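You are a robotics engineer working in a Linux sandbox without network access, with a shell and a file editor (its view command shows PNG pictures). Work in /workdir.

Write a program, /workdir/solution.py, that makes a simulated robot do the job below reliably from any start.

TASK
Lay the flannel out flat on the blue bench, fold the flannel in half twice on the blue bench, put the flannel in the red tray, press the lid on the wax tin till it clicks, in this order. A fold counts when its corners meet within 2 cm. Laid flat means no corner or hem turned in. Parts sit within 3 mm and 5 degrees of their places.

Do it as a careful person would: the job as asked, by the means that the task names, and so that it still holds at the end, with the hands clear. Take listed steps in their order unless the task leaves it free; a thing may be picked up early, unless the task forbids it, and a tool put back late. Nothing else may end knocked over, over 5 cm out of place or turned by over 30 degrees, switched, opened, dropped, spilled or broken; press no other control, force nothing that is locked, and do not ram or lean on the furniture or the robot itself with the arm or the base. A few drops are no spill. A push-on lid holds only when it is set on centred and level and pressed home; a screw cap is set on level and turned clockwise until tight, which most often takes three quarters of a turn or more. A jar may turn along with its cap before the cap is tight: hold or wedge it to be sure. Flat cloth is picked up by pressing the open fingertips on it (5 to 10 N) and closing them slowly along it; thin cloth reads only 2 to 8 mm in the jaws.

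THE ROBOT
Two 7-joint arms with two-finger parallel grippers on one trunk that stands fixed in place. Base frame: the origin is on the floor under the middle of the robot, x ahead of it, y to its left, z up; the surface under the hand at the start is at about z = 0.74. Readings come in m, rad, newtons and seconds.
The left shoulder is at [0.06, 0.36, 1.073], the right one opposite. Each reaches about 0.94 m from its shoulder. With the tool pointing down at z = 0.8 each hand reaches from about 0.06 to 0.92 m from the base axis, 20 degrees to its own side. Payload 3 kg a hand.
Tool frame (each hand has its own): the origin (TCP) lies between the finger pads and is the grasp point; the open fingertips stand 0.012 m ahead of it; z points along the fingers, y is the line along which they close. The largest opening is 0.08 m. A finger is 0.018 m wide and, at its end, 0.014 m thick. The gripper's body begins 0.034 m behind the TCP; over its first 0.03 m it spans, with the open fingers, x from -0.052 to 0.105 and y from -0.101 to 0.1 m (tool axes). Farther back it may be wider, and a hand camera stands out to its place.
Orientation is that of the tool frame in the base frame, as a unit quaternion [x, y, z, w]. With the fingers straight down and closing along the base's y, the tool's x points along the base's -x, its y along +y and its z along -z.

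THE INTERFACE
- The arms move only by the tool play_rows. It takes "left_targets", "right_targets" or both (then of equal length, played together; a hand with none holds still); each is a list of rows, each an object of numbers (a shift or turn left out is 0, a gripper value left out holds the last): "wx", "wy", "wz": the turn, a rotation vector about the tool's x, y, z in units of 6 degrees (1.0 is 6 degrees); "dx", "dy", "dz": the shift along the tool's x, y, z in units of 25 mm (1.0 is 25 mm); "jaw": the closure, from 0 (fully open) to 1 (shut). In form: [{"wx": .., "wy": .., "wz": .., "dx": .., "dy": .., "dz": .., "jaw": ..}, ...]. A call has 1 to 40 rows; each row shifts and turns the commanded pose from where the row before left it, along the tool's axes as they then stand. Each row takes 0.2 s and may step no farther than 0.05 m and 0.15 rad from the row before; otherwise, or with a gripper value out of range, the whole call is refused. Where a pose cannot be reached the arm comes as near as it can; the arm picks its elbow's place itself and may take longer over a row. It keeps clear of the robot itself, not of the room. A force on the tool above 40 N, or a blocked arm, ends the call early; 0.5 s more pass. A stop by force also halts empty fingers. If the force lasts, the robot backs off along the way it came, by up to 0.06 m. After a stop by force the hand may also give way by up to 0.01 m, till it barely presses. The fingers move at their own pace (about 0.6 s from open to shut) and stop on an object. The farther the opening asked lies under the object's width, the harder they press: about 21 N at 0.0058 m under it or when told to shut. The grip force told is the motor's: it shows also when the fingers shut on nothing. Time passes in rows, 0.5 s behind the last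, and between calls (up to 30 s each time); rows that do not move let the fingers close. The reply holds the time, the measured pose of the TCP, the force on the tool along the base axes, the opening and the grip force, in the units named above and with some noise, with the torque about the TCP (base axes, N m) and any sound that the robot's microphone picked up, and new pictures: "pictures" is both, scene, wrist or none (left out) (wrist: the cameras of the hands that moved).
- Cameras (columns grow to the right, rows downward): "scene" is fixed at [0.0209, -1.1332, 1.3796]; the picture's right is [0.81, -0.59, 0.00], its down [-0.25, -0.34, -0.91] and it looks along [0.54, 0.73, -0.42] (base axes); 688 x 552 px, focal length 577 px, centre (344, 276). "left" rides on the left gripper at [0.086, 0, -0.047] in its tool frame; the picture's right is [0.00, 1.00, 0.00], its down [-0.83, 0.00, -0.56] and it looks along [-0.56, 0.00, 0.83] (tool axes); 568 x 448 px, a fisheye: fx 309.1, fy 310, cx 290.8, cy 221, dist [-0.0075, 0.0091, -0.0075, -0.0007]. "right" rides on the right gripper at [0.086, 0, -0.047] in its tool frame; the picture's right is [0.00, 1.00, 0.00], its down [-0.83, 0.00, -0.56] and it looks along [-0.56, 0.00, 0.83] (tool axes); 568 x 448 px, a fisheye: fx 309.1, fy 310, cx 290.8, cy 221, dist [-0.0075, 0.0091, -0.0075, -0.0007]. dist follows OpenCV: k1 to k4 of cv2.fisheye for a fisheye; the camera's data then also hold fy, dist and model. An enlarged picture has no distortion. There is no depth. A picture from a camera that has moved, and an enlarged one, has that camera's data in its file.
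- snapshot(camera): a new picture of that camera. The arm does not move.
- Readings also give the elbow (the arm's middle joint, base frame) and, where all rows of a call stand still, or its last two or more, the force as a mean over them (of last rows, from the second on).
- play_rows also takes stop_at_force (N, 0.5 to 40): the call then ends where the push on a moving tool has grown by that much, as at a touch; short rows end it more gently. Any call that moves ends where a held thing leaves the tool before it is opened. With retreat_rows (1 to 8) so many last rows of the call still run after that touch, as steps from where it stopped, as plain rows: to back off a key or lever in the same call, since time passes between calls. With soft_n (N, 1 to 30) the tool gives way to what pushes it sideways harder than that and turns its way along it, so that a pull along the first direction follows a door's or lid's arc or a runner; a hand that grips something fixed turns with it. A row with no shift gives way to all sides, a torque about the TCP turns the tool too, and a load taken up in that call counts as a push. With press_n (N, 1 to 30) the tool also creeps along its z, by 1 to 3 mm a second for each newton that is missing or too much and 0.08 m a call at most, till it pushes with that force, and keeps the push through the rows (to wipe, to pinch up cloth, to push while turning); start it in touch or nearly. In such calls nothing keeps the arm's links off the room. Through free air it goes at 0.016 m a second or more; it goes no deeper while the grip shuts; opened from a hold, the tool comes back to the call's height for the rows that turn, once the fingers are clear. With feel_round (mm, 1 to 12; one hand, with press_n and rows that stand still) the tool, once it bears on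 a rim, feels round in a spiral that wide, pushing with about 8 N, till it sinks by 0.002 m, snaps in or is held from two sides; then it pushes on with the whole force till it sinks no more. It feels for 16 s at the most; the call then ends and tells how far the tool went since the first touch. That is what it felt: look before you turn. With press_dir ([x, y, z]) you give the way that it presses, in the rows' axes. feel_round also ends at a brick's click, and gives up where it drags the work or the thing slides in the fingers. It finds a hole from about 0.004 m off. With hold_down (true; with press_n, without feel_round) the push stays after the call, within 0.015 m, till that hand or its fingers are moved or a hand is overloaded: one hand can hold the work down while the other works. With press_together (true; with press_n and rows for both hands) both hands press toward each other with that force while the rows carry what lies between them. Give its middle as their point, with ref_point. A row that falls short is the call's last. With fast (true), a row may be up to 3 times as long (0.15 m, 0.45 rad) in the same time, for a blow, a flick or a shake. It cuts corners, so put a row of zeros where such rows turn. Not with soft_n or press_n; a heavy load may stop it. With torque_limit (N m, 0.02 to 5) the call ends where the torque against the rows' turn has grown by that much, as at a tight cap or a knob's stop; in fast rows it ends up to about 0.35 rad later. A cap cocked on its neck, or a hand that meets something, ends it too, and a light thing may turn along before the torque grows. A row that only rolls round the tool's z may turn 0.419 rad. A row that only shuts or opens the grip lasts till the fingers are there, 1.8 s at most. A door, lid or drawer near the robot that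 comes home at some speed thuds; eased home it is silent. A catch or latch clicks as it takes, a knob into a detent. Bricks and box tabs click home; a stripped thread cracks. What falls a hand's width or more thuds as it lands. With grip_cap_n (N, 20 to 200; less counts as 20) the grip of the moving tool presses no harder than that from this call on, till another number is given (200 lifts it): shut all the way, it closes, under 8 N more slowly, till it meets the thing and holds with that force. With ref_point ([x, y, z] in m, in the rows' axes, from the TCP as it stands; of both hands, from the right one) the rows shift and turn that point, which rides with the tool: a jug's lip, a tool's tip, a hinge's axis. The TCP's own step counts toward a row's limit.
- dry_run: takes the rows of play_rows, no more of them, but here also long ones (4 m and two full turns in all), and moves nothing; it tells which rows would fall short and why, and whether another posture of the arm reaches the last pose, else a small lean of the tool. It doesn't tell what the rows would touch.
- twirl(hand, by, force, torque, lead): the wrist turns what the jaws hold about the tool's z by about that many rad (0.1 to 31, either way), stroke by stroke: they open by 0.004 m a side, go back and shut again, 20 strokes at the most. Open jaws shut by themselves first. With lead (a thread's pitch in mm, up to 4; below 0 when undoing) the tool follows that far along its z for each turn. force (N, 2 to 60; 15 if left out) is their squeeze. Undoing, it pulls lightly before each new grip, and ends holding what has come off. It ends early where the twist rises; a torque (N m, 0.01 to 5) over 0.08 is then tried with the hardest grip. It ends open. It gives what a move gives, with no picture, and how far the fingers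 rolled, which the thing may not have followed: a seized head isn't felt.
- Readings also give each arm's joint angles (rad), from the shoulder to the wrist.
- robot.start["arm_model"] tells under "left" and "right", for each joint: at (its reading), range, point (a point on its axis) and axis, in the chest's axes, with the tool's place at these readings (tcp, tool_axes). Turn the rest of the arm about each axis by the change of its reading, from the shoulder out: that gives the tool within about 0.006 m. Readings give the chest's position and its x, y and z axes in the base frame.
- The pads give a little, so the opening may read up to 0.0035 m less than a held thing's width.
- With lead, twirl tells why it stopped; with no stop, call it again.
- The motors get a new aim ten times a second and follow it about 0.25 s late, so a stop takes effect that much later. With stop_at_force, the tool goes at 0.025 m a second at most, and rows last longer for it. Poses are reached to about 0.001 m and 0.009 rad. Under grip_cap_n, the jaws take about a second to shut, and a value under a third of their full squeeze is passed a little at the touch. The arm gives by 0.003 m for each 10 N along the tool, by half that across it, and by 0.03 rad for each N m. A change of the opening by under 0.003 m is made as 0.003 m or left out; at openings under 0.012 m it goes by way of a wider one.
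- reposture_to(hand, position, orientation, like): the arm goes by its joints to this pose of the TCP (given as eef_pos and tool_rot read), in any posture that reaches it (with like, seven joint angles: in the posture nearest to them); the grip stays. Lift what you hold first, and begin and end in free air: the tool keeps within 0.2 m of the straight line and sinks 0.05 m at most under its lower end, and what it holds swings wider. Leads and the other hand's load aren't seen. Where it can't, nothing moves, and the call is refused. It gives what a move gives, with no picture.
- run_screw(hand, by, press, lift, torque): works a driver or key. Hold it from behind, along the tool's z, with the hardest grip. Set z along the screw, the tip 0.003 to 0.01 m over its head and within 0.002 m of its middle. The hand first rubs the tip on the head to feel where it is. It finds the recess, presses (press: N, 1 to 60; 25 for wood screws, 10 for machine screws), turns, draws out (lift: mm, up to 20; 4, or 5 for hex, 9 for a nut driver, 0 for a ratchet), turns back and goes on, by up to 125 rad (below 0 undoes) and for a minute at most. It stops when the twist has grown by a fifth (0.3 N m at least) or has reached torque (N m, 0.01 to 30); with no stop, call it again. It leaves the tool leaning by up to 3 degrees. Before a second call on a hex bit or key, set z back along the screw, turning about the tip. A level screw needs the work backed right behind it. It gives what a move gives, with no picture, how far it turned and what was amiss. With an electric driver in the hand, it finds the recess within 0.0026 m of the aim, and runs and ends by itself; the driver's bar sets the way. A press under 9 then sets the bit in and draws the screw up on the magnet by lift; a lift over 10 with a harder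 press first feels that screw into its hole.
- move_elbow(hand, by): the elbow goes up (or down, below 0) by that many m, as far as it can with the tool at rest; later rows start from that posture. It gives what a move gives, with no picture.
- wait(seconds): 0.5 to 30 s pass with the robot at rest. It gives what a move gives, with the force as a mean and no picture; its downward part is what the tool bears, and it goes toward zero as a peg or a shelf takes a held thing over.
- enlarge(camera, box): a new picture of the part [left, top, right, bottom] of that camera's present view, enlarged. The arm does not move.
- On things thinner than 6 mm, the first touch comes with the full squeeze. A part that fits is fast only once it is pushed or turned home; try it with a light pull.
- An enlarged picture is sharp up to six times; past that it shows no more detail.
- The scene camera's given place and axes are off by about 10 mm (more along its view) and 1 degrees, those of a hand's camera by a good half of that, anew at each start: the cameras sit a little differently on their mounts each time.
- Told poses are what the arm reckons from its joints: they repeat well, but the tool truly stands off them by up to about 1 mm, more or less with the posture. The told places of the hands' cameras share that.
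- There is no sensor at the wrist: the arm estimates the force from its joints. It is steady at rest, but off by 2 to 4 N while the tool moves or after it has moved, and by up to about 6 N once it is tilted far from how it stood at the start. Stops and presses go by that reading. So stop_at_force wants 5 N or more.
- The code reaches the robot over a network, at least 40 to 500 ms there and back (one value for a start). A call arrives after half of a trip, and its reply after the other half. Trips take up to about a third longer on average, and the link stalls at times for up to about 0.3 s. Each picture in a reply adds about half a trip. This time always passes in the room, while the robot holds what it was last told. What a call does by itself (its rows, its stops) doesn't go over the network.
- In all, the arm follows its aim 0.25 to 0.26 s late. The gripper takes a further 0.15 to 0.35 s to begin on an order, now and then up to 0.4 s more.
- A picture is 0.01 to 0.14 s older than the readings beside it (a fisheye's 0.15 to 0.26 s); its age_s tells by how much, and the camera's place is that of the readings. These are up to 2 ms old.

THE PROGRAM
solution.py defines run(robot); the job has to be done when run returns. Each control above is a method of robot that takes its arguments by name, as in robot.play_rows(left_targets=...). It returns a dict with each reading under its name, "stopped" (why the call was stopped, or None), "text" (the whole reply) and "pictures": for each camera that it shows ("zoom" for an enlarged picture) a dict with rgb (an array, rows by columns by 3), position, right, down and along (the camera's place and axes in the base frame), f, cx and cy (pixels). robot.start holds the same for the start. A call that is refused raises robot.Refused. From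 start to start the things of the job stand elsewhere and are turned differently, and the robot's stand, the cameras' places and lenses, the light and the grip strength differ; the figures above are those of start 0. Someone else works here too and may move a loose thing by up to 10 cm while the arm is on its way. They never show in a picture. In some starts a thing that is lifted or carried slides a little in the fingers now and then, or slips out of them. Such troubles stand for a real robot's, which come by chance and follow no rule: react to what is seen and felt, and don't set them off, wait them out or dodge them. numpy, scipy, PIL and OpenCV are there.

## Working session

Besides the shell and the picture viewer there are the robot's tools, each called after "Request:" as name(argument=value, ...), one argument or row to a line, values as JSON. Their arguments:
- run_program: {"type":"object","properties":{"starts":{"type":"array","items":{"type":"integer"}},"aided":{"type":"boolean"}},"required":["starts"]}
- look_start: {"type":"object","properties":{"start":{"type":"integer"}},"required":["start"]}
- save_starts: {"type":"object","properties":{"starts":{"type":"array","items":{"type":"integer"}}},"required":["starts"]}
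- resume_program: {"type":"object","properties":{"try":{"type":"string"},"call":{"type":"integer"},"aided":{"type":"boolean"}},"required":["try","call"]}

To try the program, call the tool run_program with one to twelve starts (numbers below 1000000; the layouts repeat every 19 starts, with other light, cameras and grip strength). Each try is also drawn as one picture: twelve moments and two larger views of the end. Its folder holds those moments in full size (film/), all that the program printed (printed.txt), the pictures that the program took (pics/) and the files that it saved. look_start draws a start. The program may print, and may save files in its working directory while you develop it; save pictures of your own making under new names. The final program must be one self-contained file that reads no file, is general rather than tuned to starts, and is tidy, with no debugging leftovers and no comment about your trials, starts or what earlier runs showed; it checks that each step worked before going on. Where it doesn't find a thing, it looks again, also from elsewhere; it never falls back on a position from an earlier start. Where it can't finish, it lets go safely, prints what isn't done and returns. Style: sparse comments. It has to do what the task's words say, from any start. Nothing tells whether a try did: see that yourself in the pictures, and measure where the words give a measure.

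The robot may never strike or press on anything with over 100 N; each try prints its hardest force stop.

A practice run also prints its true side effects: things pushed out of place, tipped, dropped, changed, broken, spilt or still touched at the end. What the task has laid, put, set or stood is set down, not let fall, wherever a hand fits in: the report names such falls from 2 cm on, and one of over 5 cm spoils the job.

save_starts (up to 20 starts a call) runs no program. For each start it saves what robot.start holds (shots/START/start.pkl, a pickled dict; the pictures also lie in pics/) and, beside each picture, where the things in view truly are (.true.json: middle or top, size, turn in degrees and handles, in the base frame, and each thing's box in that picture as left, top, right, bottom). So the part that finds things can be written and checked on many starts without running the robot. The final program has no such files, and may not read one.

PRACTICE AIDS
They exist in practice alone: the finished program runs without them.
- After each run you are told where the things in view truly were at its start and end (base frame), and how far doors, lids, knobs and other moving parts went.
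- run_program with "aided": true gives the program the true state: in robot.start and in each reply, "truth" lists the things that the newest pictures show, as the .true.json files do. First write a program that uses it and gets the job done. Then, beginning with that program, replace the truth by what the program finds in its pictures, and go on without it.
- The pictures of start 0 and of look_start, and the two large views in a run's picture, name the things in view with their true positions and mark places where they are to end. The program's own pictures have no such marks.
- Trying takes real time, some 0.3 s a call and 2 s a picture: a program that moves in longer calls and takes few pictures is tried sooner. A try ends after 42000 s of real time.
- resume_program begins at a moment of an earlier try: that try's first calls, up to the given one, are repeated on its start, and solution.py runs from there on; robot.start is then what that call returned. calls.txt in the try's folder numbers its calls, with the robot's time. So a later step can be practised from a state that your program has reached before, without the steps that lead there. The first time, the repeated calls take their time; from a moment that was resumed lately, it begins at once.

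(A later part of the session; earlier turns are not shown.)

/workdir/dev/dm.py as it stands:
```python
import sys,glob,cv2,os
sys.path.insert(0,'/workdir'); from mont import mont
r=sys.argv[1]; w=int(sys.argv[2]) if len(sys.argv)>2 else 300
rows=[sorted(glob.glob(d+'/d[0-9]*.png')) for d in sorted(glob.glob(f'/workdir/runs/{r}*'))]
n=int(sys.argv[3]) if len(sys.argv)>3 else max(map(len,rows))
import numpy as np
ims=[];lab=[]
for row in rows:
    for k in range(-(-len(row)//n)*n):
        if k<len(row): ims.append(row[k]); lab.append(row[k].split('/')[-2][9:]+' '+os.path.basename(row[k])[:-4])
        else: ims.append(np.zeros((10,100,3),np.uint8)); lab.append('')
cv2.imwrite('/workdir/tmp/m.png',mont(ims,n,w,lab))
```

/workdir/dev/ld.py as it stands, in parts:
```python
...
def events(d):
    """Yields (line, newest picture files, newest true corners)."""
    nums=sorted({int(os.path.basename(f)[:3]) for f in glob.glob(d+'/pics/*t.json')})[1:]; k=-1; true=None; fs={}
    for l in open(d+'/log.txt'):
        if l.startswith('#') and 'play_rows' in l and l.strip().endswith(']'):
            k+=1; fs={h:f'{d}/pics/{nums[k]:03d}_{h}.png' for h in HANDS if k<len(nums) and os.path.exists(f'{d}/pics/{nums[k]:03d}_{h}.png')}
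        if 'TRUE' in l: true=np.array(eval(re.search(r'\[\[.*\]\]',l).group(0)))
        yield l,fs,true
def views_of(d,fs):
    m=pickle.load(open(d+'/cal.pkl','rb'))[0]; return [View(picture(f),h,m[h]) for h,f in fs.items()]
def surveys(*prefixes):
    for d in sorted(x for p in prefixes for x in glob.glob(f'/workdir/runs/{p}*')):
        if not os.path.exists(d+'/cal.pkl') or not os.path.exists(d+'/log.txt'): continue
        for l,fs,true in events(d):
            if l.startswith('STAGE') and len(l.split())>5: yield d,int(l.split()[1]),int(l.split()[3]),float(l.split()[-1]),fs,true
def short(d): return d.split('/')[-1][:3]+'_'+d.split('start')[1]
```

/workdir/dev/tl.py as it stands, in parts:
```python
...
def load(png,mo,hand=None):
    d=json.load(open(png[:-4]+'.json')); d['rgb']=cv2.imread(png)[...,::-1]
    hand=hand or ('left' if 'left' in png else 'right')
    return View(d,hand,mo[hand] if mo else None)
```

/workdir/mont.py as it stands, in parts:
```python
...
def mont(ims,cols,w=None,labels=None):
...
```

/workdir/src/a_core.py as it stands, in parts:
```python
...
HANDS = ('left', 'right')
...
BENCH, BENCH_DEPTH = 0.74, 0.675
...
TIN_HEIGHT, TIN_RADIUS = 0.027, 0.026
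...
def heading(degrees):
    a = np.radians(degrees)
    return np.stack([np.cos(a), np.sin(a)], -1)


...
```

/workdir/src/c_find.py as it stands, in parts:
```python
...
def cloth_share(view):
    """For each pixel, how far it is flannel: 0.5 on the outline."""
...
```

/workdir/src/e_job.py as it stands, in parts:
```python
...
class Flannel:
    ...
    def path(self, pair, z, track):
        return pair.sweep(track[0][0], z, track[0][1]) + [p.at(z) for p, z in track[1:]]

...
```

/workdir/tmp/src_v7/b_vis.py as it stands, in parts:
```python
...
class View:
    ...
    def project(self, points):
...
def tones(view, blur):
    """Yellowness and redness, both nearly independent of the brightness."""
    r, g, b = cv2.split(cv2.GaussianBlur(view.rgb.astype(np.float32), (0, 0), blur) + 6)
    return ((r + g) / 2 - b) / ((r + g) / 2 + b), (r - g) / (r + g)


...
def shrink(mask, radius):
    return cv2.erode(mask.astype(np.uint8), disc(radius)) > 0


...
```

View /workdir/tmp/m.png

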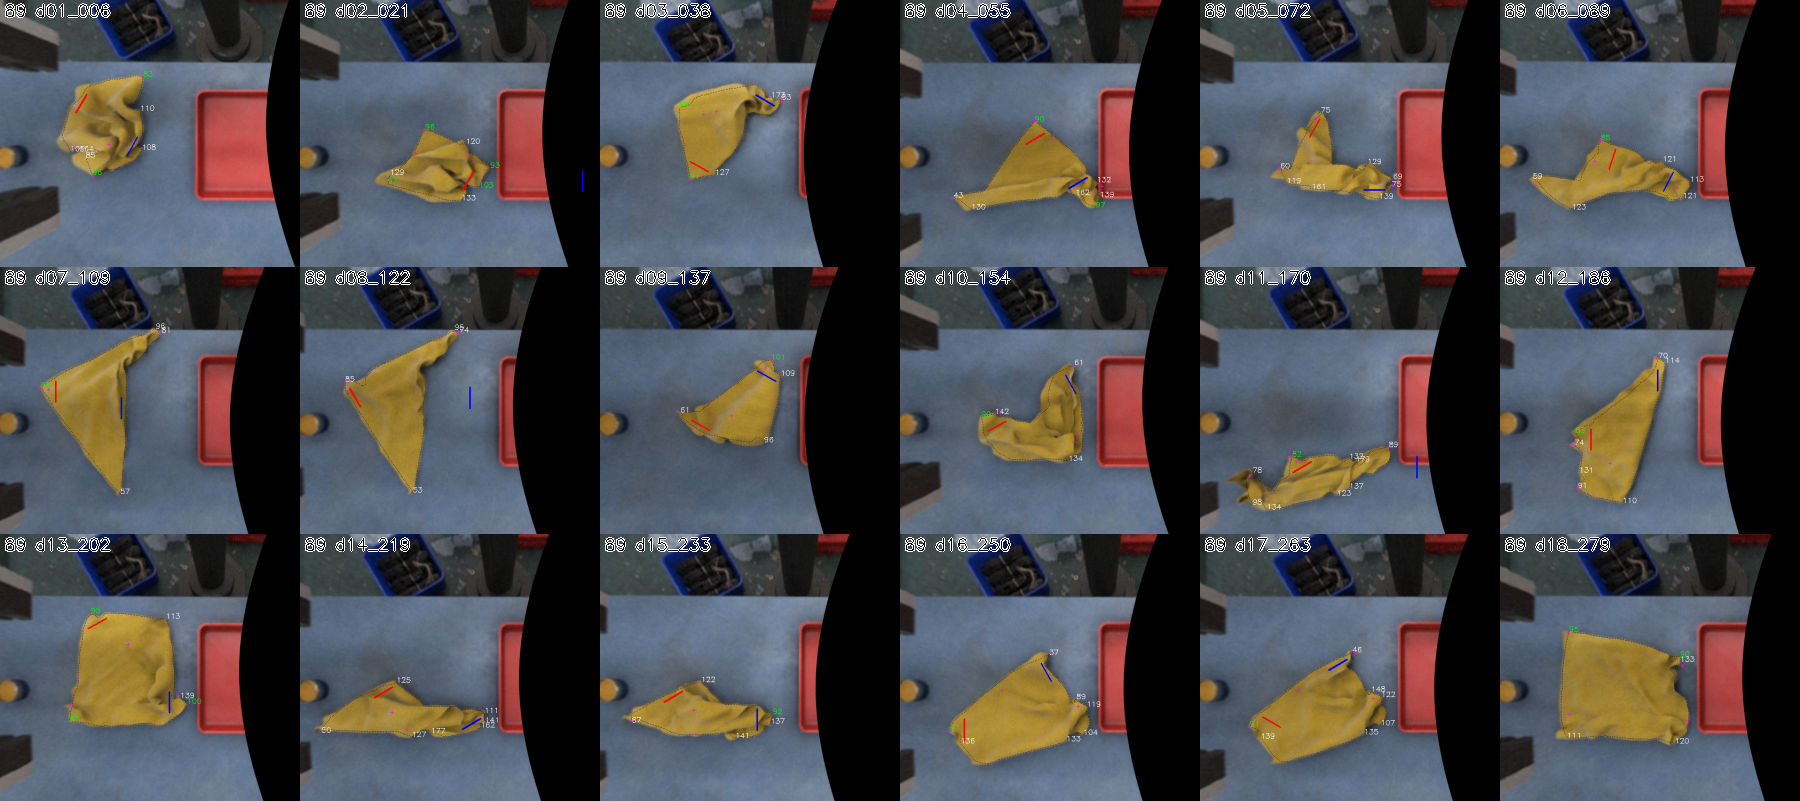

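```bash
cd /workdir; for s in 78 79 90; do echo == $s; awk '/TRUE/{t=$0} /^SHAPE 0/{split($0,a,"area "); if (a[2]+0>0.86) {print substr($0,1,90); print "   ", substr(t,10,130)}} /^(CORNERS|HOLD|LAY)/{print substr($0,1,100)}' runs/046_start$s/log.txt | grep -v '^HOLD rim' | grep -v '^LAY way 1  '; done | cut -c1-150; python3 dev/dm.py 046_start78 375 5
```

```text
== 78
HOLD hem  (array([ 0.565 , -0.1565]), array([0.8242, 0.5663])) (array([ 0.6682, -0.2954]), array([0.
LAY way -1  [ 0.38  -0.084] 0 from [ 0.85  -0.084]
SHAPE 0 off [-0.0131 -0.0001  0.0055 -0.0146] stray 0.0101 blunt 0.0138 skew 0.0105 area 0
    [[0.709, 0.03, 0.746], [0.38, 0.081, 0.741], [0.321, -0.225, 0.741], [0.63, -0.275, 0.756]] 0.96 0.756
HOLD wipe [ 0.6416 -0.2946]
SHAPE 0 off [-0.0266 -0.0267 -0.0046 -0.0072] stray 0.0102 blunt 0.0063 skew 0.0015 area 0
    [[0.717, -0.004, 0.746], [0.395, 0.07, 0.741], [0.345, -0.253, 0.743], [0.647, -0.296, 0.759]] 0.9 0.759
HOLD whole  (array([ 0.6678, -0.0226]), array([-0.3066, -0.9518])) (array([0.4309, 0.0267]), array([
LAY way 1 edge [ 0.644 -0.084] 0 from [ 0.258 -0.084]
SHAPE 0 off [ 0.0026  0.0028  0.0014 -0.0028] stray 0.0068 blunt 0.0099 skew 0.0072 area 1
    [[0.684, -0.252, 0.744], [0.688, 0.081, 0.741], [0.353, 0.085, 0.746], [0.361, -0.236, 0.76]] 1.0 0.76
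CORNERS [0.0109 0.0012 0.0022 0.0019] [ 0.0162  0.0024 -0.002   0.0031]
HOLD whole  (array([0.6421, 0.0508]), array([-0.1046, -0.9945])) (array([0.3953, 0.0494]), array([ 0
LAY way 1 edge [ 0.644 -0.084] 0 from [ 0.258 -0.084]
SHAPE 0 off [ 0.0019 -0.008  -0.0025 -0.0029] stray 0.0066 blunt 0.0096 skew 0.0041 area 0
    [[0.358, -0.248, 0.745], [0.688, -0.253, 0.741], [0.694, 0.075, 0.752], [0.373, 0.073, 0.759]] 0.98 0.759
CORNERS [0.001  0.0045 0.0094 0.0022] [-0.0016  0.0122  0.0115  0.0046]
HOLD hem  (array([ 0.3952, -0.2084]), array([ 0.9961, -0.0881])) (array([0.3993, 0.0235]), array([ 0
LAY way -1  [ 0.38  -0.084] 0 from [ 0.85  -0.084]
SHAPE 0 off [-0.0009  0.0052  0.0022 -0.0057] stray 0.0074 blunt 0.0107 skew 0.0011 area 1
    [[0.335, -0.243, 0.745], [0.662, -0.251, 0.741], [0.675, 0.082, 0.749], [0.349, 0.085, 0.758]] 0.99 0.758
CORNERS [0.0004 0.0033 0.0108 0.0003] [0.0002 0.008  0.0144 0.0065]
HOLD whole  (array([ 0.6317, -0.2052]), array([-0.9962,  0.0875])) (array([0.6374, 0.0406]), array([
LAY way 1 edge [ 0.644 -0.084] 0 from [ 0.258 -0.084]
SHAPE 0 off [-0.0011  0.0005  0.006  -0.0026] stray 0.0076 blunt 0.0110 skew 0.0079 area 1
    [[0.359, -0.257, 0.743], [0.689, -0.251, 0.741], [0.688, 0.083, 0.746], [0.362, 0.067, 0.758]] 1.0 0.758
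CORNERS [ 0.0021 -0.0005  0.0028  0.0105] [0.005  0.0013 0.0056 0.0132]
HOLD whole again (array([ 0.6524, -0.2095]), array([-1., -0.])) (array([0.6496, 0.0377]), array([-0.
LAY way 1 edge [ 0.644 -0.084] 0 from [ 0.258 -0.084]
SHAPE 0 off [ 0.0044 -0.0001 -0.0023 -0.0001] stray 0.0081 blunt 0.0113 skew 0.0023 area 1
    [[0.351, -0.242, 0.743], [0.685, -0.249, 0.741], [0.695, 0.08, 0.753], [0.371, 0.083, 0.758]] 1.0 0.758
CORNERS [0.002  0.0012 0.0017 0.0113] [0.0021 0.     0.0103 0.0143]
HOLD hem  (array([ 0.3851, -0.2019]), array([ 0.9965, -0.0833])) (array([0.3924, 0.0302]), array([ 0
LAY way -1  [ 0.38  -0.084] 0 from [ 0.85  -0.084]
SHAPE 0 off [ 0.003  -0.      0.0026  0.0033] stray 0.0050 blunt 0.0075 skew 0.0026 area 1
    [[0.339, -0.243, 0.742], [0.674, -0.24, 0.741], [0.675, 0.092, 0.749], [0.347, 0.086, 0.757]] 1.0 0.757
CORNERS [0.0021 0.0012 0.0012 0.0089] [0.003  0.     0.0071 0.012 ]
HOLD fold 0 [ 0.5063 -0.0751] -89.6928287480017 to [ 0.494 -0.084] 0
HOLD fold 1 [ 0.4329 -0.0856] -90.48212928757873 to [ 0.506 -0.018] 0
LAYERS left 0.003 0.0023 0.0027
== 79
HOLD hem  (array([ 0.4916, -0.0417]), array([0.9964, 0.0846])) (array([ 0.5227, -0.2034]), array([0.
LAY way -1  [ 0.516 -0.198] 19 from [ 0.9037 -0.0645]
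SHAPE 0 off [ 0.0064 -0.0116  0.0013 -0.068 ] stray 0.0099 blunt 0.0136 skew 0.0599 area 0
    [[0.437, -0.086, 0.741], [0.561, -0.278, 0.741], [0.853, -0.3, 0.754], [0.746, -0.006, 0.763]] 0.88 0.763
HOLD hem  (array([ 0.4886, -0.1079]), array([ 0.296 , -0.9552])) (array([ 0.7068, -0.0435]), array([
LAY way -1  [ 0.504 -0.18 ] 13 from [ 0.9132 -0.0855]
SHAPE 0 off [-0.0011 -0.0074 -0.0004  0.0007] stray 0.0149 blunt 0.0209 skew 0.0178 area 0
    [[0.496, -0.344, 0.748], [0.778, -0.242, 0.746], [0.745, 0.049, 0.758], [0.446, -0.034, 0.763]] 0.97 0.763
HOLD hem  (array([0.7214, 0.0055]), array([-1.    ,  0.0009])) (array([ 0.7716, -0.1968]), array([-0
LAY way 1 edge [ 0.738 -0.132] 0 from [ 0.358 -0.132]
SHAPE 0 off [-0.0005 -0.013  -0.0013 -0.004 ] stray 0.0152 blunt 0.0207 skew 0.0078 area 0
    [[0.45, -0.313, 0.743], [0.75, -0.285, 0.747], [0.791, 0.004, 0.745], [0.475, 0.0, 0.763]] 0.96 0.763
HOLD wipe [0.4616 0.0143]
SHAPE 0 off [-0.0317 -0.0057 -0.0059 -0.0338] stray 0.0173 blunt 0.0257 skew 0.0128 area 0
    [[0.444, -0.292, 0.743], [0.742, -0.275, 0.747], [0.764, 0.023, 0.744], [0.463, 0.009, 0.758]] 0.87 0.758
HOLD hem  (array([ 0.4856, -0.2544]), array([ 0.9873, -0.1587])) (array([ 0.4977, -0.036 ]), array([
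LAY way -1  [ 0.504 -0.18 ] 13 from [ 0.9132 -0.0855]
SHAPE 0 off [ 0.003   0.0028 -0.0049 -0.0083] stray 0.0118 blunt 0.0157 skew 0.0083 area 0
    [[0.499, -0.347, 0.743], [0.816, -0.246, 0.741], [0.736, 0.055, 0.748], [0.422, -0.033, 0.759]] 0.98 0.759
HOLD whole  (array([ 0.4694, -0.0471]), array([ 0.3419, -0.9397])) (array([0.704 , 0.0138]), array([
LAY way -1  [ 0.504 -0.18 ] 13 from [ 0.923  -0.0833]
SHAPE 0 off [ 0.0043 -0.0212 -0.0057 -0.0231] stray 0.0105 blunt 0.0149 skew 0.0040 area 0
    [[0.79, -0.286, 0.742], [0.704, 0.014, 0.741], [0.41, -0.034, 0.741], [0.481, -0.353, 0.749]] 0.92 0.757
HOLD wipe [0.7175 0.033 ]
SHAPE 0 off [-0.0025 -0.0099 -0.0224 -0.0279] stray 0.0120 blunt 0.0073 skew 0.0096 area 0
    [[0.795, -0.267, 0.742], [0.711, 0.042, 0.741], [0.412, -0.026, 0.741], [0.481, -0.349, 0.75]] 0.9 0.756
HOLD whole  (array([ 0.693 , -0.0102]), array([-0.9488, -0.3159])) (array([ 0.7537, -0.2329]), array
LAY way 1 edge [ 0.738 -0.132] 0 from [ 0.358 -0.132]
SHAPE 0 off [-0.0052 -0.0146  0.0032 -0.004 ] stray 0.0062 blunt 0.0051 skew 0.0012 area 0
    [[0.804, -0.294, 0.743], [0.787, 0.034, 0.741], [0.455, 0.009, 0.741], [0.486, -0.315, 0.752]] 0.96 0.755
CORNERS [0.0007 0.0024 0.0017 0.004 ] [0.001  0.01   0.0011 0.0008]
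HOLD fold 0 [ 0.6313 -0.141 ] 4.67412295115102 to [ 0.6   -0.144] 0
HOLD fold 1 [ 0.5323 -0.1396] -92.61265608115806 to [ 0.606 -0.066] 0
LAYERS left 0.0032 0.0049 0.0027
HOLD stow [ 0.6209 -0.0599] 1.026865530801473 0 6
== 90
HOLD shake left
HOLD shake right
LAY way 1 edge [ 0.75 -0.12] 0 from [ 0.358 -0.12 ]
HOLD hem  (array([ 0.5016, -0.2502]), array([ 0.9964, -0.0848])) (array([ 0.5136, -0.0677]), array([
LAY way -1  [ 0.462 -0.12 ] 0 from [ 0.882 -0.12 ]
SHAPE 0 off [-0.0256 -0.0299  0.0102  0.0095] stray 0.0106 blunt 0.0144 skew 0.0302 area 0
    [[0.421, -0.287, 0.741], [0.375, 0.042, 0.743], [0.71, 0.059, 0.747], [0.715, -0.234, 0.741]] 0.96 0.759
HOLD hem  (array([0.6772, 0.0076]), array([-1.,  0.])) (array([ 0.697 , -0.1905]), array([-0.973,  0
LAY way 1 edge [ 0.732 -0.12 ] 0 from [ 0.358 -0.12 ]
SHAPE 0 off [ 0.0006 -0.0101 -0.0106 -0.009 ] stray 0.0080 blunt 0.0114 skew 0.0153 area 0
    [[0.438, -0.263, 0.741], [0.474, 0.061, 0.743], [0.797, 0.033, 0.742], [0.747, -0.272, 0.741]] 0.95 0.755
CORNERS [ 0.0127  0.0048 -0.001   0.0015] [0.0017 0.0025 0.0053 0.0027]
HOLD whole  (array([ 0.4784, -0.2239]), array([ 0.9943, -0.1066])) (array([0.5048, 0.0051]), array([
LAY way -1  [ 0.462 -0.12 ] 0 from [ 0.872 -0.12 ]
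SHAPE 0 off [-0.0035 -0.0041  0.0008 -0.0151] stray 0.0097 blunt 0.0129 skew 0.0059 area 0
    [[0.415, -0.281, 0.743], [0.416, 0.052, 0.742], [0.744, 0.049, 0.746], [0.72, -0.262, 0.741]] 0.97 0.758
CORNERS [ 0.0118  0.0013  0.0008 -0.0033] [-0.0024  0.0056 -0.002   0.0044]
HOLD hem  (array([0.7142, 0.0093]), array([-0.9975,  0.0711])) (array([ 0.7062, -0.2132]), array([-0
LAY way 1 edge [ 0.744 -0.12 ] 0 from [ 0.358 -0.12 ]
SHAPE 0 off [ 0.0021 -0.0077 -0.0003 -0.0069] stray 0.0078 blunt 0.0111 skew 0.0010 area 0
    [[0.461, -0.296, 0.741], [0.466, 0.035, 0.745], [0.789, 0.032, 0.744], [0.775, -0.28, 0.741]] 0.98 0.754
CORNERS [0.0144 0.0016 0.0009 0.0012] [0.0001 0.0043 0.003  0.0028]
HOLD whole  (array([ 0.4969, -0.2523]), array([ 1.    , -0.0052])) (array([ 0.5028, -0.0058]), array
LAY way -1  [ 0.462 -0.12 ] 0 from [ 0.882 -0.12 ]
SHAPE 0 off [ 0.0043 -0.0094  0.0008 -0.0072] stray 0.0117 blunt 0.0156 skew 0.0047 area 0
    [[0.416, -0.29, 0.741], [0.413, 0.042, 0.741], [0.741, 0.046, 0.746], [0.724, -0.267, 0.741]] 0.97 0.754
HOLD wipe [ 0.7426 -0.2834]
SHAPE 0 off [ 0.0021 -0.0216 -0.0292 -0.0078] stray 0.0118 blunt 0.0062 skew 0.0070 area 0
    [[0.436, -0.298, 0.741], [0.419, 0.033, 0.742], [0.752, 0.019, 0.746], [0.756, -0.284, 0.741]] 0.91 0.76
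HOLD whole  (array([ 0.7201, -0.2414]), array([-0.9976, -0.0699])) (array([ 0.7162, -0.0162]), array
LAY way 1 edge [ 0.726 -0.12 ] 0 from [ 0.358 -0.12 ]
SHAPE 0 off [-0.0017  0.      0.0018 -0.0013] stray 0.0046 blunt 0.0047 skew 0.0035 area 1
    [[0.434, -0.287, 0.741], [0.427, 0.044, 0.745], [0.762, 0.044, 0.743], [0.764, -0.285, 0.741]] 0.98 0.751
CORNERS [0.0011 0.0024 0.0029 0.001 ] [0.0015 0.0006 0.003  0.0025]
HOLD fold 0 [ 0.595  -0.1184] 0.7228481103971944 to [ 0.582 -0.12 ] 0
HOLD fold 1 [ 0.5221 -0.1189] -87.5393156548566 to [ 0.606 -0.072] 0
LAYERS left 0.0036 0.0025 0.0022
```

View /workdir/tmp/m.png

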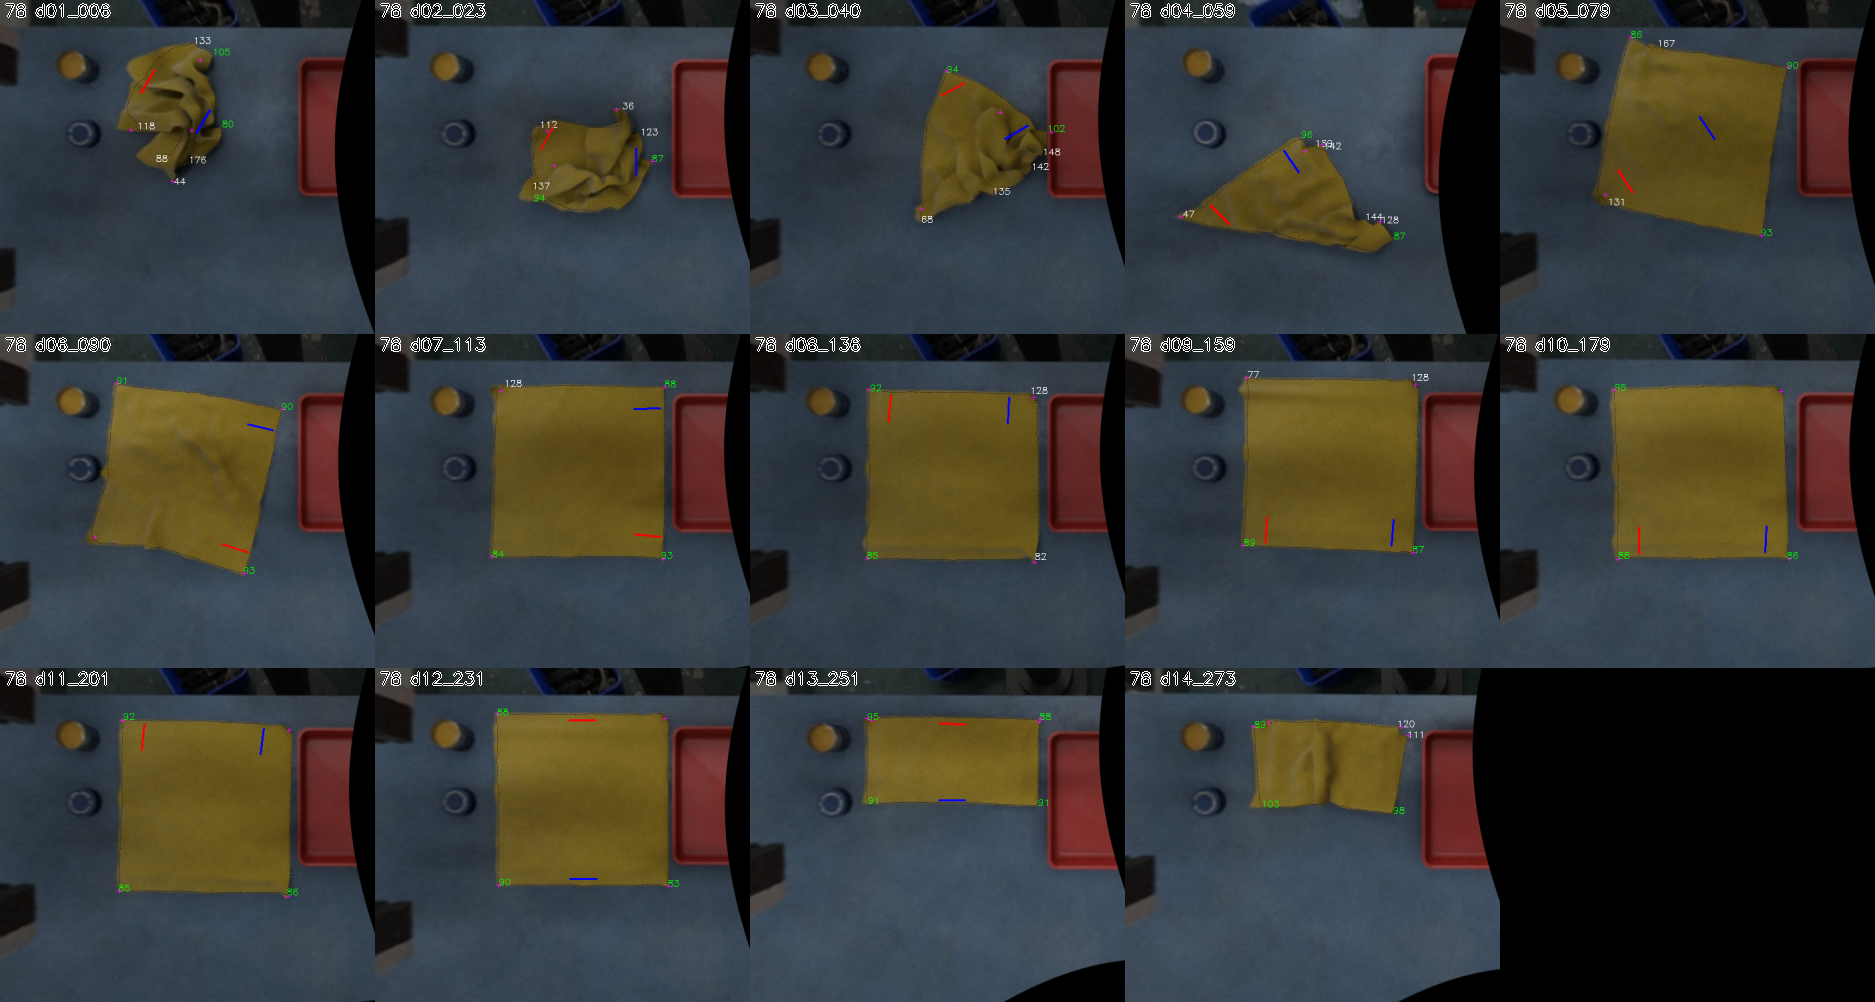

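```bash
cd /workdir; grep -l 'fast=True' runs/*/solution.py | sed 's/_start.*//' | sort -u | tr '\n' ' '; which gcc cc g++ clang tcc; python3 -c "import numba" 2>&1 | tail -1; cat dev/rs.py; python3 dev/rs.py 044 045 046 2>&1 | tail -40 | cut -c1-200
```

```text
runs/042 ModuleNotFoundError: No module named 'numba'
"""Spreading rounds: kind, area before, widths, taut span, area after, rounds till flat."""
import sys,re,glob,numpy as np
R=[]
for pre in sys.argv[1:]:
  for d in sorted(glob.glob(f'/workdir/runs/{pre}*')):
    if d[-7:] in('start70','start71','start73','start39'): continue
    rs=[];cur=None;w=None
    for l in open(d+'/log.txt'):
        if l.startswith('STAGE'):
            p=l.split()
            if cur: cur['after']=float(p[5]); cur['stage2']=int(p[1]); rs.append(cur)
            cur=dict(run=d.split('/')[-1].replace('start',''),call=int(p[3]),stage=int(p[1]),before=float(p[5]),kind=None,w=None,T=None,mis=None,way=None)
        if not cur: continue
        if l.startswith('HOLD'): cur['kind']=l.split()[1]
        if l.startswith('#') and ' t=' in l: w=[float(a)*1e3 for a,_ in re.findall(r' w(\S+) g(\S+)',l)]
        if l.startswith('TAUT'): cur['T']=float(l.split()[1]); cur['w']=w
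        if l.startswith('LAY w'): cur['way']=l.split()[2]+('e' if 'edge' in l else '')
        if l.startswith('MISHAP'): cur['mis']=l[7:].strip()
    for i,r in enumerate(rs):
        n=[k for k in range(i,len(rs)) if rs[k]['after']>0.85]
        r['togo']=n[0]-i+1 if n else None
    R+=rs
ok=[r for r in R if r['T'] and not r['mis']]
for kind in ('rim','hem','whole'):
    for lo,hi in ((0,.36),(.36,.5),(.5,.85),(.85,2)):
        for name,f in (('thin',lambda w:max(w)<3.5),('one thick',lambda w:min(w)<3.5<=max(w)),('both',lambda w:min(w)>=3.5)):
            S=[r for r in ok if r['kind']==kind and lo<r['before']<=hi and f(r['w'])]
            if S: print(kind,lo,name,len(S),'mean %.2f'%np.mean([r['after'] for r in S]),' '.join('%.0f%s'%(100*r['after'],'*'*(r['stage2']==0)) for r in sorted(S,key=lambda r:r['after'])))
rim 0 thin 19 mean 0.43 22 27 30 31 32 33 40 41 41 43 46 47 47 50 54 57 57 60 65
rim 0 one thick 36 mean 0.37 19 20 23 23 24 25 25 26 27 27 29 30 31 31 31 32 32 32 33 34 34 35 38 38 41 42 43 43 44 46 52 54 57 72 72 80
rim 0 both 12 mean 0.29 21 22 24 26 26 30 31 32 32 33 36 37
rim 0.36 thin 13 mean 0.57 30 40 43 43 46 51 60 63 70 71 72 78 78
rim 0.36 one thick 2 mean 0.39 30 47
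rim 0.5 thin 5 mean 0.55 27 43 60 68 75
rim 0.5 one thick 1 mean 0.83 83
hem 0 one thick 3 mean 0.42 36 41 48
hem 0.36 thin 9 mean 0.83 47 55 72 87 93 95 97 100* 101*
hem 0.36 one thick 4 mean 0.54 48 56 56 56
hem 0.5 thin 16 mean 0.94 76 85 87 88 88 91 94 95 97 98* 98* 99 99 101* 102* 102*
hem 0.5 both 1 mean 0.72 72
hem 0.85 thin 15 mean 0.98 86 88 96 97 98 99 99 99 99 99* 100 100* 101* 101 102*
whole 0 one thick 1 mean 0.39 39
whole 0.36 thin 1 mean 0.87 87
whole 0.5 thin 5 mean 0.99 92 99* 101* 102* 102
whole 0.85 thin 22 mean 0.99 85 88 94 97 97* 97 99 99 100* 100* 100* 101* 101 101 101 101* 101* 101* 102* 102* 102 103*which: no gcc in (/usr/local/sbin:/usr/local/bin:/usr/sbin:/usr/bin:/sbin:/bin)
which: no cc in (/usr/local/sbin:/usr/local/bin:/usr/sbin:/usr/bin:/sbin:/bin)
which: no g++ in (/usr/local/sbin:/usr/local/bin:/usr/sbin:/usr/bin:/sbin:/bin)
which: no clang in (/usr/local/sbin:/usr/local/bin:/usr/sbin:/usr/bin:/sbin:/bin)
which: no tcc in (/usr/local/sbin:/usr/local/bin:/usr/sbin:/usr/bin:/sbin:/bin)
```

```bash
cd /workdir; grep -h '^BENCH' runs/04[456]*/log.txt | cut -c1-100 | sort -k2,2n | awk '{print}' | sed 's/array//' ; grep -E '^(SITE|HOLD fold|LAY|MISHAP|STAGE)' runs/046_start94/log.txt | cut -c1-140; python3 dev/dm.py 046_start94 375 5
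```

```text
BENCH 0.224 (([0.5 , 0.18]), 0) [ 0.442 -0.4  ] [ 0.552 -0.378]
BENCH 0.226 (([0.498, 0.228]), 1) [ 0.39  -0.312] [ 0.512 -0.31 ]
BENCH 0.226 (([0.6  , 0.178]), 0) [ 0.614 -0.326] [ 0.532 -0.468]
BENCH 0.226 (([0.602, 0.132]), 0) [ 0.632 -0.434] [ 0.748 -0.592]
BENCH 0.26 (([0.45 , 0.282]), 0) [ 0.374 -0.206] [ 0.388 -0.34 ]
BENCH 0.26 (([0.45 , 0.282]), 0) [ 0.374 -0.206] [ 0.39 -0.34]
BENCH 0.26 (([0.45, 0.28]), 0) [ 0.418 -0.296] [ 0.516 -0.374]
BENCH 0.26 (([0.454, 0.232]), 0) [ 0.422 -0.296] [ 0.406 -0.438]
BENCH 0.262 (([0.45 , 0.228]), 0) [ 0.424 -0.298] [ 0.41 -0.44]
BENCH 0.262 (([0.45 , 0.282]), 0) [ 0.36 -0.33] [ 0.618 -0.33 ]
BENCH 0.262 (([0.452, 0.28 ]), 0) [ 0.416 -0.296] [ 0.514 -0.376]
BENCH 0.308 (([0.5 , 0.23]), 0) [ 0.388 -0.312] [ 0.512 -0.312]
BENCH 0.31 (([0.5  , 0.178]), 0) [ 0.444 -0.4  ] [ 0.554 -0.378]
BENCH 0.356 (([0.548, 0.234]), 0) [ 0.66  -0.536] [ 0.49  -0.338]
BENCH 0.356 (([0.55 , 0.234]), 0) [ 0.466 -0.47 ] [ 0.48  -0.276]
BENCH 0.358 (([0.548, 0.228]), 0) [ 0.466 -0.47 ] [ 0.48  -0.278]
BENCH 0.358 (([0.55 , 0.228]), 0) [ 0.426 -0.402] [ 0.706 -0.28 ]
BENCH 0.358 (([0.552, 0.234]), 0) [ 0.662 -0.538] [ 0.492 -0.338]
BENCH 0.36 (([0.55 , 0.228]), 0) [ 0.428 -0.402] [ 0.708 -0.28 ]
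BENCH 0.36 (([0.552, 0.23 ]), 0) [ 0.432 -0.412] [ 0.544 -0.354]
BENCH 0.406 (([0.6  , 0.184]), 0) [ 0.6   -0.468] [ 0.774 -0.46 ]
BENCH 0.40800000000000003 (([0.6  , 0.182]), 0) [ 0.6   -0.466] [ 0.772 -0.458]
BENCH 0.40800000000000003 (([0.6 , 0.13]), 0) [ 0.63  -0.434] [ 0.744 -0.592]
BENCH 0.40800000000000003 (([0.602, 0.182]), 0) [ 0.612 -0.326] [ 0.53  -0.466]
STAGE -1 call 5 area 0.30
SITE -1.393 [ 0.662 -0.012] 0 1 0.295 room 0.007 0.007 spare 0.12 0.038
LAY way 1  [ 0.662 -0.012] 0 from [ 0.25  -0.012]
STAGE -1 call 23 area 0.43
SITE -1.117 [ 0.584 -0.012] 0 1 0.235 room 0.006 0.068 spare 0.1 0.021
LAY way 1  [ 0.584 -0.012] 0 from [ 0.25  -0.012]
STAGE -1 call 39 area 0.47
SITE -0.735 [ 0.452 -0.078] 13 -1 0.235 room 0.043 0.156 spare 0.061 0.045
LAY way -1  [ 0.452 -0.078] 13 from [ 0.7735 -0.0038]
STAGE -1 call 59 area 0.95
SITE -1.115 [ 0.578 -0.012] 0 1 0.245 room 0.006 0.072 spare 0.098 0.021
LAY way 1 edge [ 0.578 -0.012] 0 from [ 0.21  -0.012]
STAGE -1 call 79 area 1.02
SITE -0.738 [ 0.458 -0.066] 8 -1 0.246 room 0.04 0.182 spare 0.061 0.052
LAY way -1  [ 0.458 -0.066] 8 from [ 0.7848 -0.0201]
STAGE -1 call 104 area 0.85
SITE -1.144 [ 0.584 -0.012] 0 1 0.247 room 0.005 0.066 spare 0.1 0.022
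LAY way 1 edge [ 0.584 -0.012] 0 from [ 0.21  -0.012]
STAGE -1 call 125 area 1.02
SITE -0.733 [ 0.446 -0.078] 13 -1 0.25 room 0.039 0.152 spare 0.059 0.052
LAY way -1  [ 0.446 -0.078] 13 from [ 0.7675 -0.0038]
STAGE -1 call 155 area 0.88
SITE -1.141 [ 0.578 -0.012] 0 1 0.248 room 0.005 0.07 spare 0.098 0.021
LAY way 1 edge [ 0.578 -0.012] 0 from [ 0.21  -0.012]
STAGE 0 call 177 area 1.00
SITE -1.483 [ 0.434 -0.012] 0 1 0.303 room 0.001 0.064 spare 0.053 0.02
HOLD fold 0 [ 0.4554 -0.0143] -0.16559999044804385 to [ 0.434 -0.012] 0
STAGE 1 call 197 area 0.50
SITE -0.51 [0.464 0.   ] 0 1 0.148 room 0.051 0.083 spare 0.076 0.046
HOLD fold 1 [ 0.3703 -0.0128] -92.2858714594145 to [0.47 0.  ] -4
MISHAP a pinch has missed
STAGE -1 call 211 area 0.49
SITE -0.734 [ 0.446 -0.078] 13 -1 0.25 room 0.039 0.15 spare 0.059 0.052
LAY way -1  [ 0.446 -0.078] 13 from [ 0.7675 -0.0038]
STAGE -1 call 232 area 0.87
SITE -1.144 [ 0.584 -0.012] 0 1 0.248 room 0.005 0.066 spare 0.1 0.022
LAY way 1 edge [ 0.584 -0.012] 0 from [ 0.21  -0.012]
STAGE 0 call 255 area 1.01
SITE -1.54 [ 0.614 -0.072] -4 1 0.303 room 0.055 -0.006 spare 0.097 0.064
HOLD fold 0 [ 0.4583 -0.0148] -0.28112910436692573 to [ 0.614 -0.072] -4
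STAGE 1 call 274 area 0.51
SITE -0.51 [0.464 0.   ] 0 1 0.148 room 0.051 0.083 spare 0.076 0.046
HOLD fold 1 [ 0.5518 -0.0657] -94.12126910484588 to [0.464 0.   ] 0
LAYERS left 0.0035 0.0049 0.0024
STAGE 2 call 309 area 0.26
```

View /workdir/tmp/m.png

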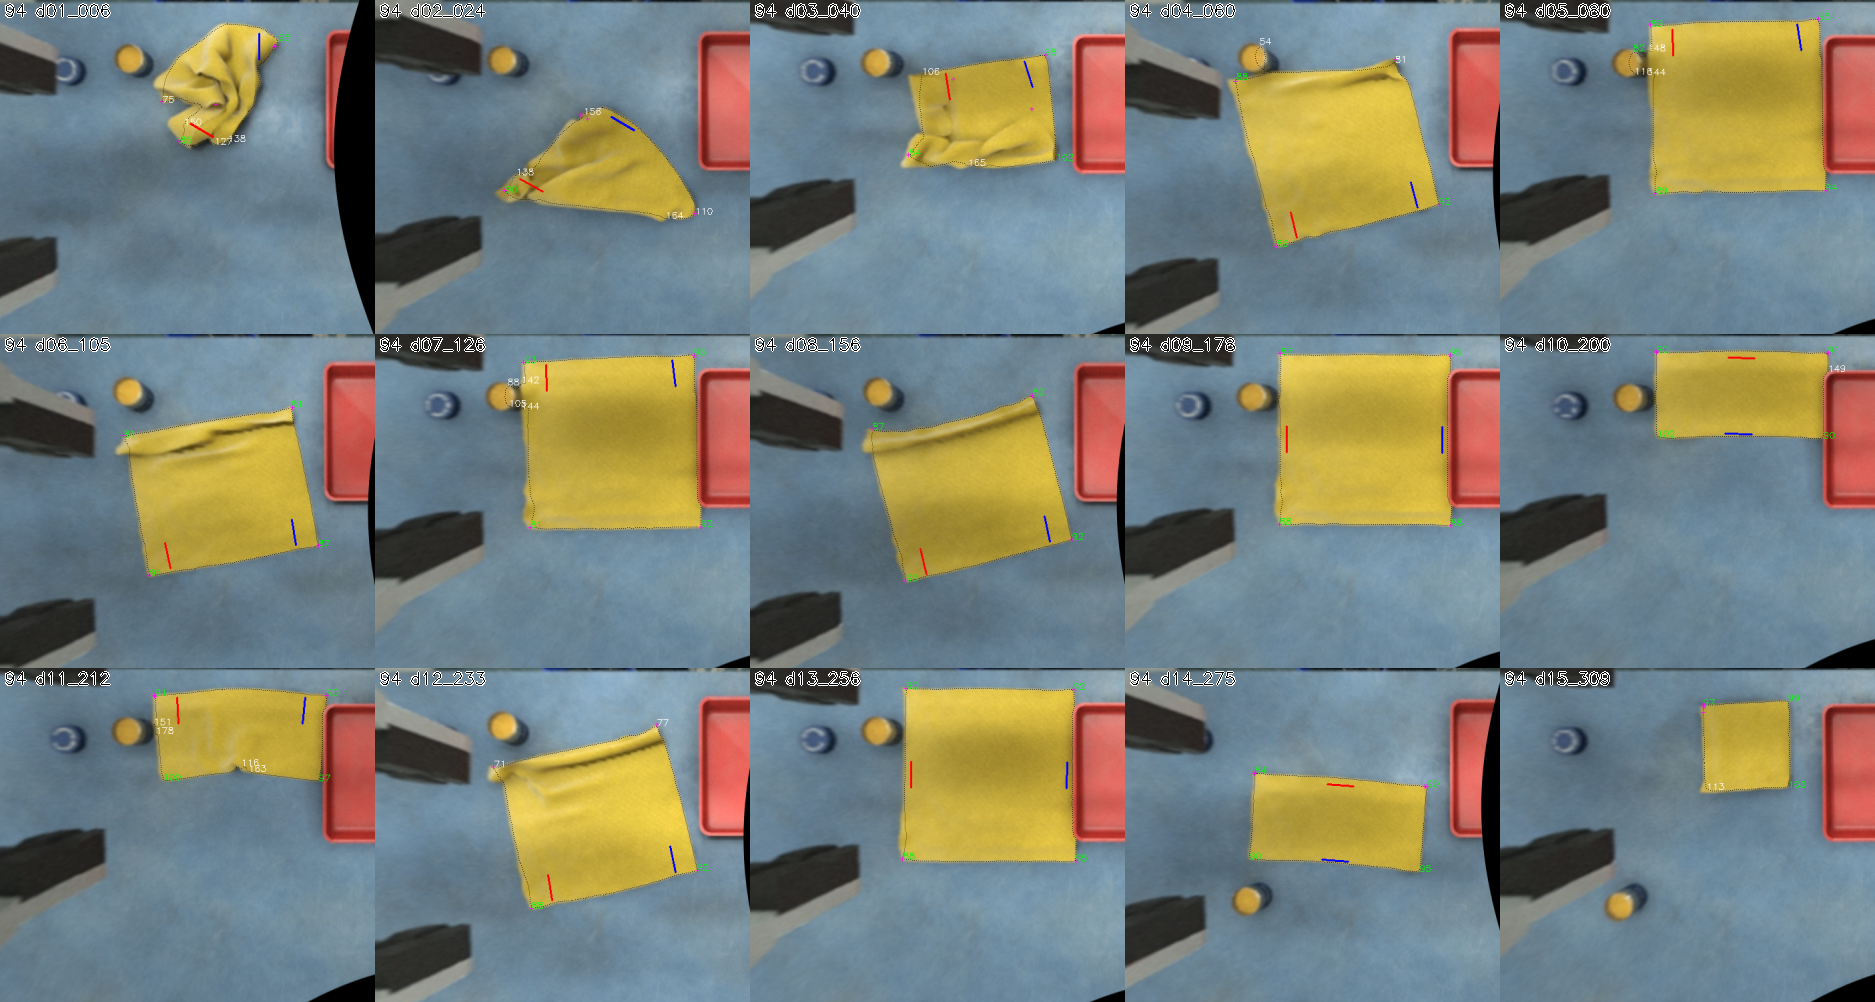

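```bash
cd /workdir/dev; cat > t1.py <<'E'
from ld import *
seen=set()
for d,st,call,area,fs,true in surveys('045','046'):
    if d in seen or area<0.3: continue
    m,_,_,_,tin,_=pickle.load(open(d+'/cal.pkl','rb'))
    vs=views_of(d,fs); o=[]
    for v in vs:
        y,r=tones(v,0.6)
        p=v.project(np.c_[tin+0.012*heading(np.arange(0,360,20)),np.full(18,BENCH+TIN_HEIGHT)]).round().astype(int)
        if p.min()<0 or p[:,0].max()>567 or p[:,1].max()>v.above_fingers: continue
        c=shrink(cloth_share(v)>0.5,2)
        o.append('wax y%.2f r%.3f | cloth y%.2f r%.3f (99%%: %.3f)'%(np.median(y[p[:,1],p[:,0]]),np.median(r[p[:,1],p[:,0]]),np.median(y[c]),np.median(r[c]),np.percentile(r[c],99)))
    if o: seen.add(d); print(short(d),*o,sep='   ')
E
python3 t1.py; cat ../runs/046_start94/printed.txt | tail -5; ls ../runs/046_start94/film | head -20
```

```text
045_59   wax y0.19 r0.077 | cloth y0.45 r0.083 (99%: 0.100)
045_61   wax y0.20 r0.101 | cloth y0.48 r0.113 (99%: 0.139)
045_63   wax y0.44 r0.149 | cloth y0.41 r0.076 (99%: 0.087)
045_73   wax y0.27 r0.104 | cloth y0.46 r0.087 (99%: 0.111)
045_74   wax y0.42 r0.114 | cloth y0.36 r0.060 (99%: 0.093)   wax y0.17 r0.028 | cloth y0.39 r0.018 (99%: 0.057)
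045_75   wax y0.46 r0.142 | cloth y0.40 r0.088 (99%: 0.123)   wax y0.34 r0.129 | cloth y0.45 r0.096 (99%: 0.134)
046_76   wax y0.44 r0.117 | cloth y0.46 r0.077 (99%: 0.089)   wax y0.20 r0.082 | cloth y0.41 r0.076 (99%: 0.100)
046_78   wax y0.24 r0.078 | cloth y0.47 r0.072 (99%: 0.088)
046_80   wax y0.18 r0.085 | cloth y0.46 r0.097 (99%: 0.128)
046_82   wax y0.35 r0.116 | cloth y0.45 r0.081 (99%: 0.091)
046_89   wax y0.30 r0.121 | cloth y0.46 r0.098 (99%: 0.111)
046_90   wax y0.30 r0.109 | cloth y0.44 r0.079 (99%: 0.092)
046_92   wax y0.18 r0.067 | cloth y0.46 r0.073 (99%: 0.087)
046_93   wax y0.43 r0.122 | cloth y0.38 r0.067 (99%: 0.099)   wax y0.27 r0.108 | cloth y0.47 r0.094 (99%: 0.141)
046_94   wax y0.46 r0.114 | cloth y0.41 r0.066 (99%: 0.099)   wax y0.32 r0.098 | cloth y0.45 r0.066 (99%: 0.113)
Stopped: out of practice time. Not done: putting it in the tray, pressing the lid on.
00_0s.png
01_25s.png
02_68s.png
03_94s.png
04_123s.png
05_162s.png
06_230s.png
07_295s.png
08_369s.png
09_461s.png
10_639s.png
11_717s.png
```

```bash
cd /workdir/dev; cat pm.py | head -40; cat > t2.py <<'E'
from ld import *
sys.path.insert(0,'/workdir'); from mont import mont
ims=[];lab=[]
for d in sorted(glob.glob('/workdir/runs/046*')):
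    hist=[];last=None;prev=None
    for l,fs,true in events(d):
        if l.startswith('#') and ' t=' in l:
            prev=l
            if fs is not last: last=fs; hist.append((l,fs))
        if l.startswith('HOLD'): kind=l.split()[1]; hist=[]
        if 'pinch has missed' in l and len(hist)>=3:
            g=lambda l:{h:(np.array(q.split(),float),np.array(F.split(),float),float(w)) for h,q,F,w,_ in re.findall(r'([lr]):\[([^\]]*)\] F\[([^\]]*)\] w(\S+) g(\S+)',l)}
            P=g(prev)
            for h in HANDS:
                if P[h[0]][2]<0.0012:
                    a,b=hist[-2],hist[-1]
                    print(short(d),kind,h,a[0].split()[0],'z %.4f F%s -> z %.4f F%s w%.4f'%(g(a[0])[h[0]][0][2],g(a[0])[h[0]][1],g(b[0])[h[0]][0][2],g(b[0])[h[0]][1],g(b[0])[h[0]][2]))
                    ims.append(np.vstack([cv2.imread(x[1][h])[170:400,150:430] for x in (a,b)])); lab.append(short(d)[4:]+a[0].split()[0]+h[0]+' '+kind)
cv2.imwrite('/workdir/tmp/m.png',mont(ims,8,240,lab))
E
python3 t2.py
```

```text
"""Pinch statistics: the readings before and after closing."""
import sys,re,glob
import numpy as np
rows=[]
for pre in sys.argv[1:]:
  for d in sorted(glob.glob(f'/workdir/runs/{pre}*')):
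    L=open(d+'/log.txt').read().splitlines(); kind=None; seq=[]
    for l in L:
        if l.startswith('HOLD'): kind=' '.join(x for x in l.split()[1:3] if x[0].isalpha() or x in '01'); seq=[]; done=False
        m=re.match(r'#(\d+) (\S+) t=(\S+) real=(\S+) stop=(.*?) l:',l)
        if m and kind and not done:
            P=re.findall(r'([lr]):\[([^\]]*)\] F\[([^\]]*)\] w(\S+) g(\S+)',l)
            S=[(np.array(p.split(),float),np.array(F.split(','),float),float(w),float(g)) for h,p,F,w,g in P]
            seq.append((int(m[1]),m[5],S))
            if len(seq)>2 and min(s[2] for s in seq[-2][2])<0.012 and not kind.startswith('wipe'):
                done=True
                for i,h in enumerate('lr'):
                    if seq[-2][2][i][2]<0.012:
                        b,c,a=(seq[k][2][i] for k in (-3,-2,-1))
                        rows.append((d.split('/')[-1].replace('start',''),seq[-2][0],kind,h,b,c,a,seq[-2][1]))
import pickle; pickle.dump(rows,open('/workdir/tmp/pm.pkl','wb'))
def show(r):
    d,n,kind,h,b,c,a,st=r
    print(f'{d} #{n} {kind:10s} {h} xy {b[0][0]:.2f} {b[0][1]:.2f} yaw {b[0][3]:.0f} z {1e3*(b[0][2]-.754):.1f} Fz {b[1][2]:.1f} w {b[2]*1e3:.0f}| closed z {1e3*(c[0][2]-.754):.1f} F {c[1].round(0)} w {c[2]*1e3:.1f} | up w {a[2]*1e3:.1f}', st[:30] if st!='None' else '')
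miss=[r for r in rows if r[6][2]<0.0012]
print(len(rows),len(miss))
for r in miss: show(r)
print()
good=[r for r in rows if r[6][2]>=0.0012]
for k in sorted({r[2] for r in rows}): print(k,sum(r[2]==k for r in rows),sum(r[2]==k for r in miss))
for name,R in (('good',good),('miss',miss)):
    print(name,'Fz before',np.percentile([r[4][1][2] for r in R],[5,25,50,75,95]).round(1),'after',np.percentile([r[5][1][2] for r in R],[5,25,50,75,95]).round(1),'z',np.percentile([1e3*(r[4][0][2]-.754) for r in R],[5,25,50,75,95]).round(1))Traceback (most recent call last):
  File "/workdir/dev/t2.py", line 13, in <module>
    P=g(prev)
  File "/workdir/dev/t2.py", line 12, in <lambda>
    g=lambda l:{h:(np.array(q.split(),float),np.array(F.split(),float),float(w)) for h,q,F,w,_ in re.findall(r'([lr]):\[([^\]]*)\] F\[([^\]]*)\] w(\S+) g(\S+)',l)}
                                             ~~~~~~~~^^^^^^^^^^^^^^^^^
ValueError: could not convert string to float: '0.8,'
```

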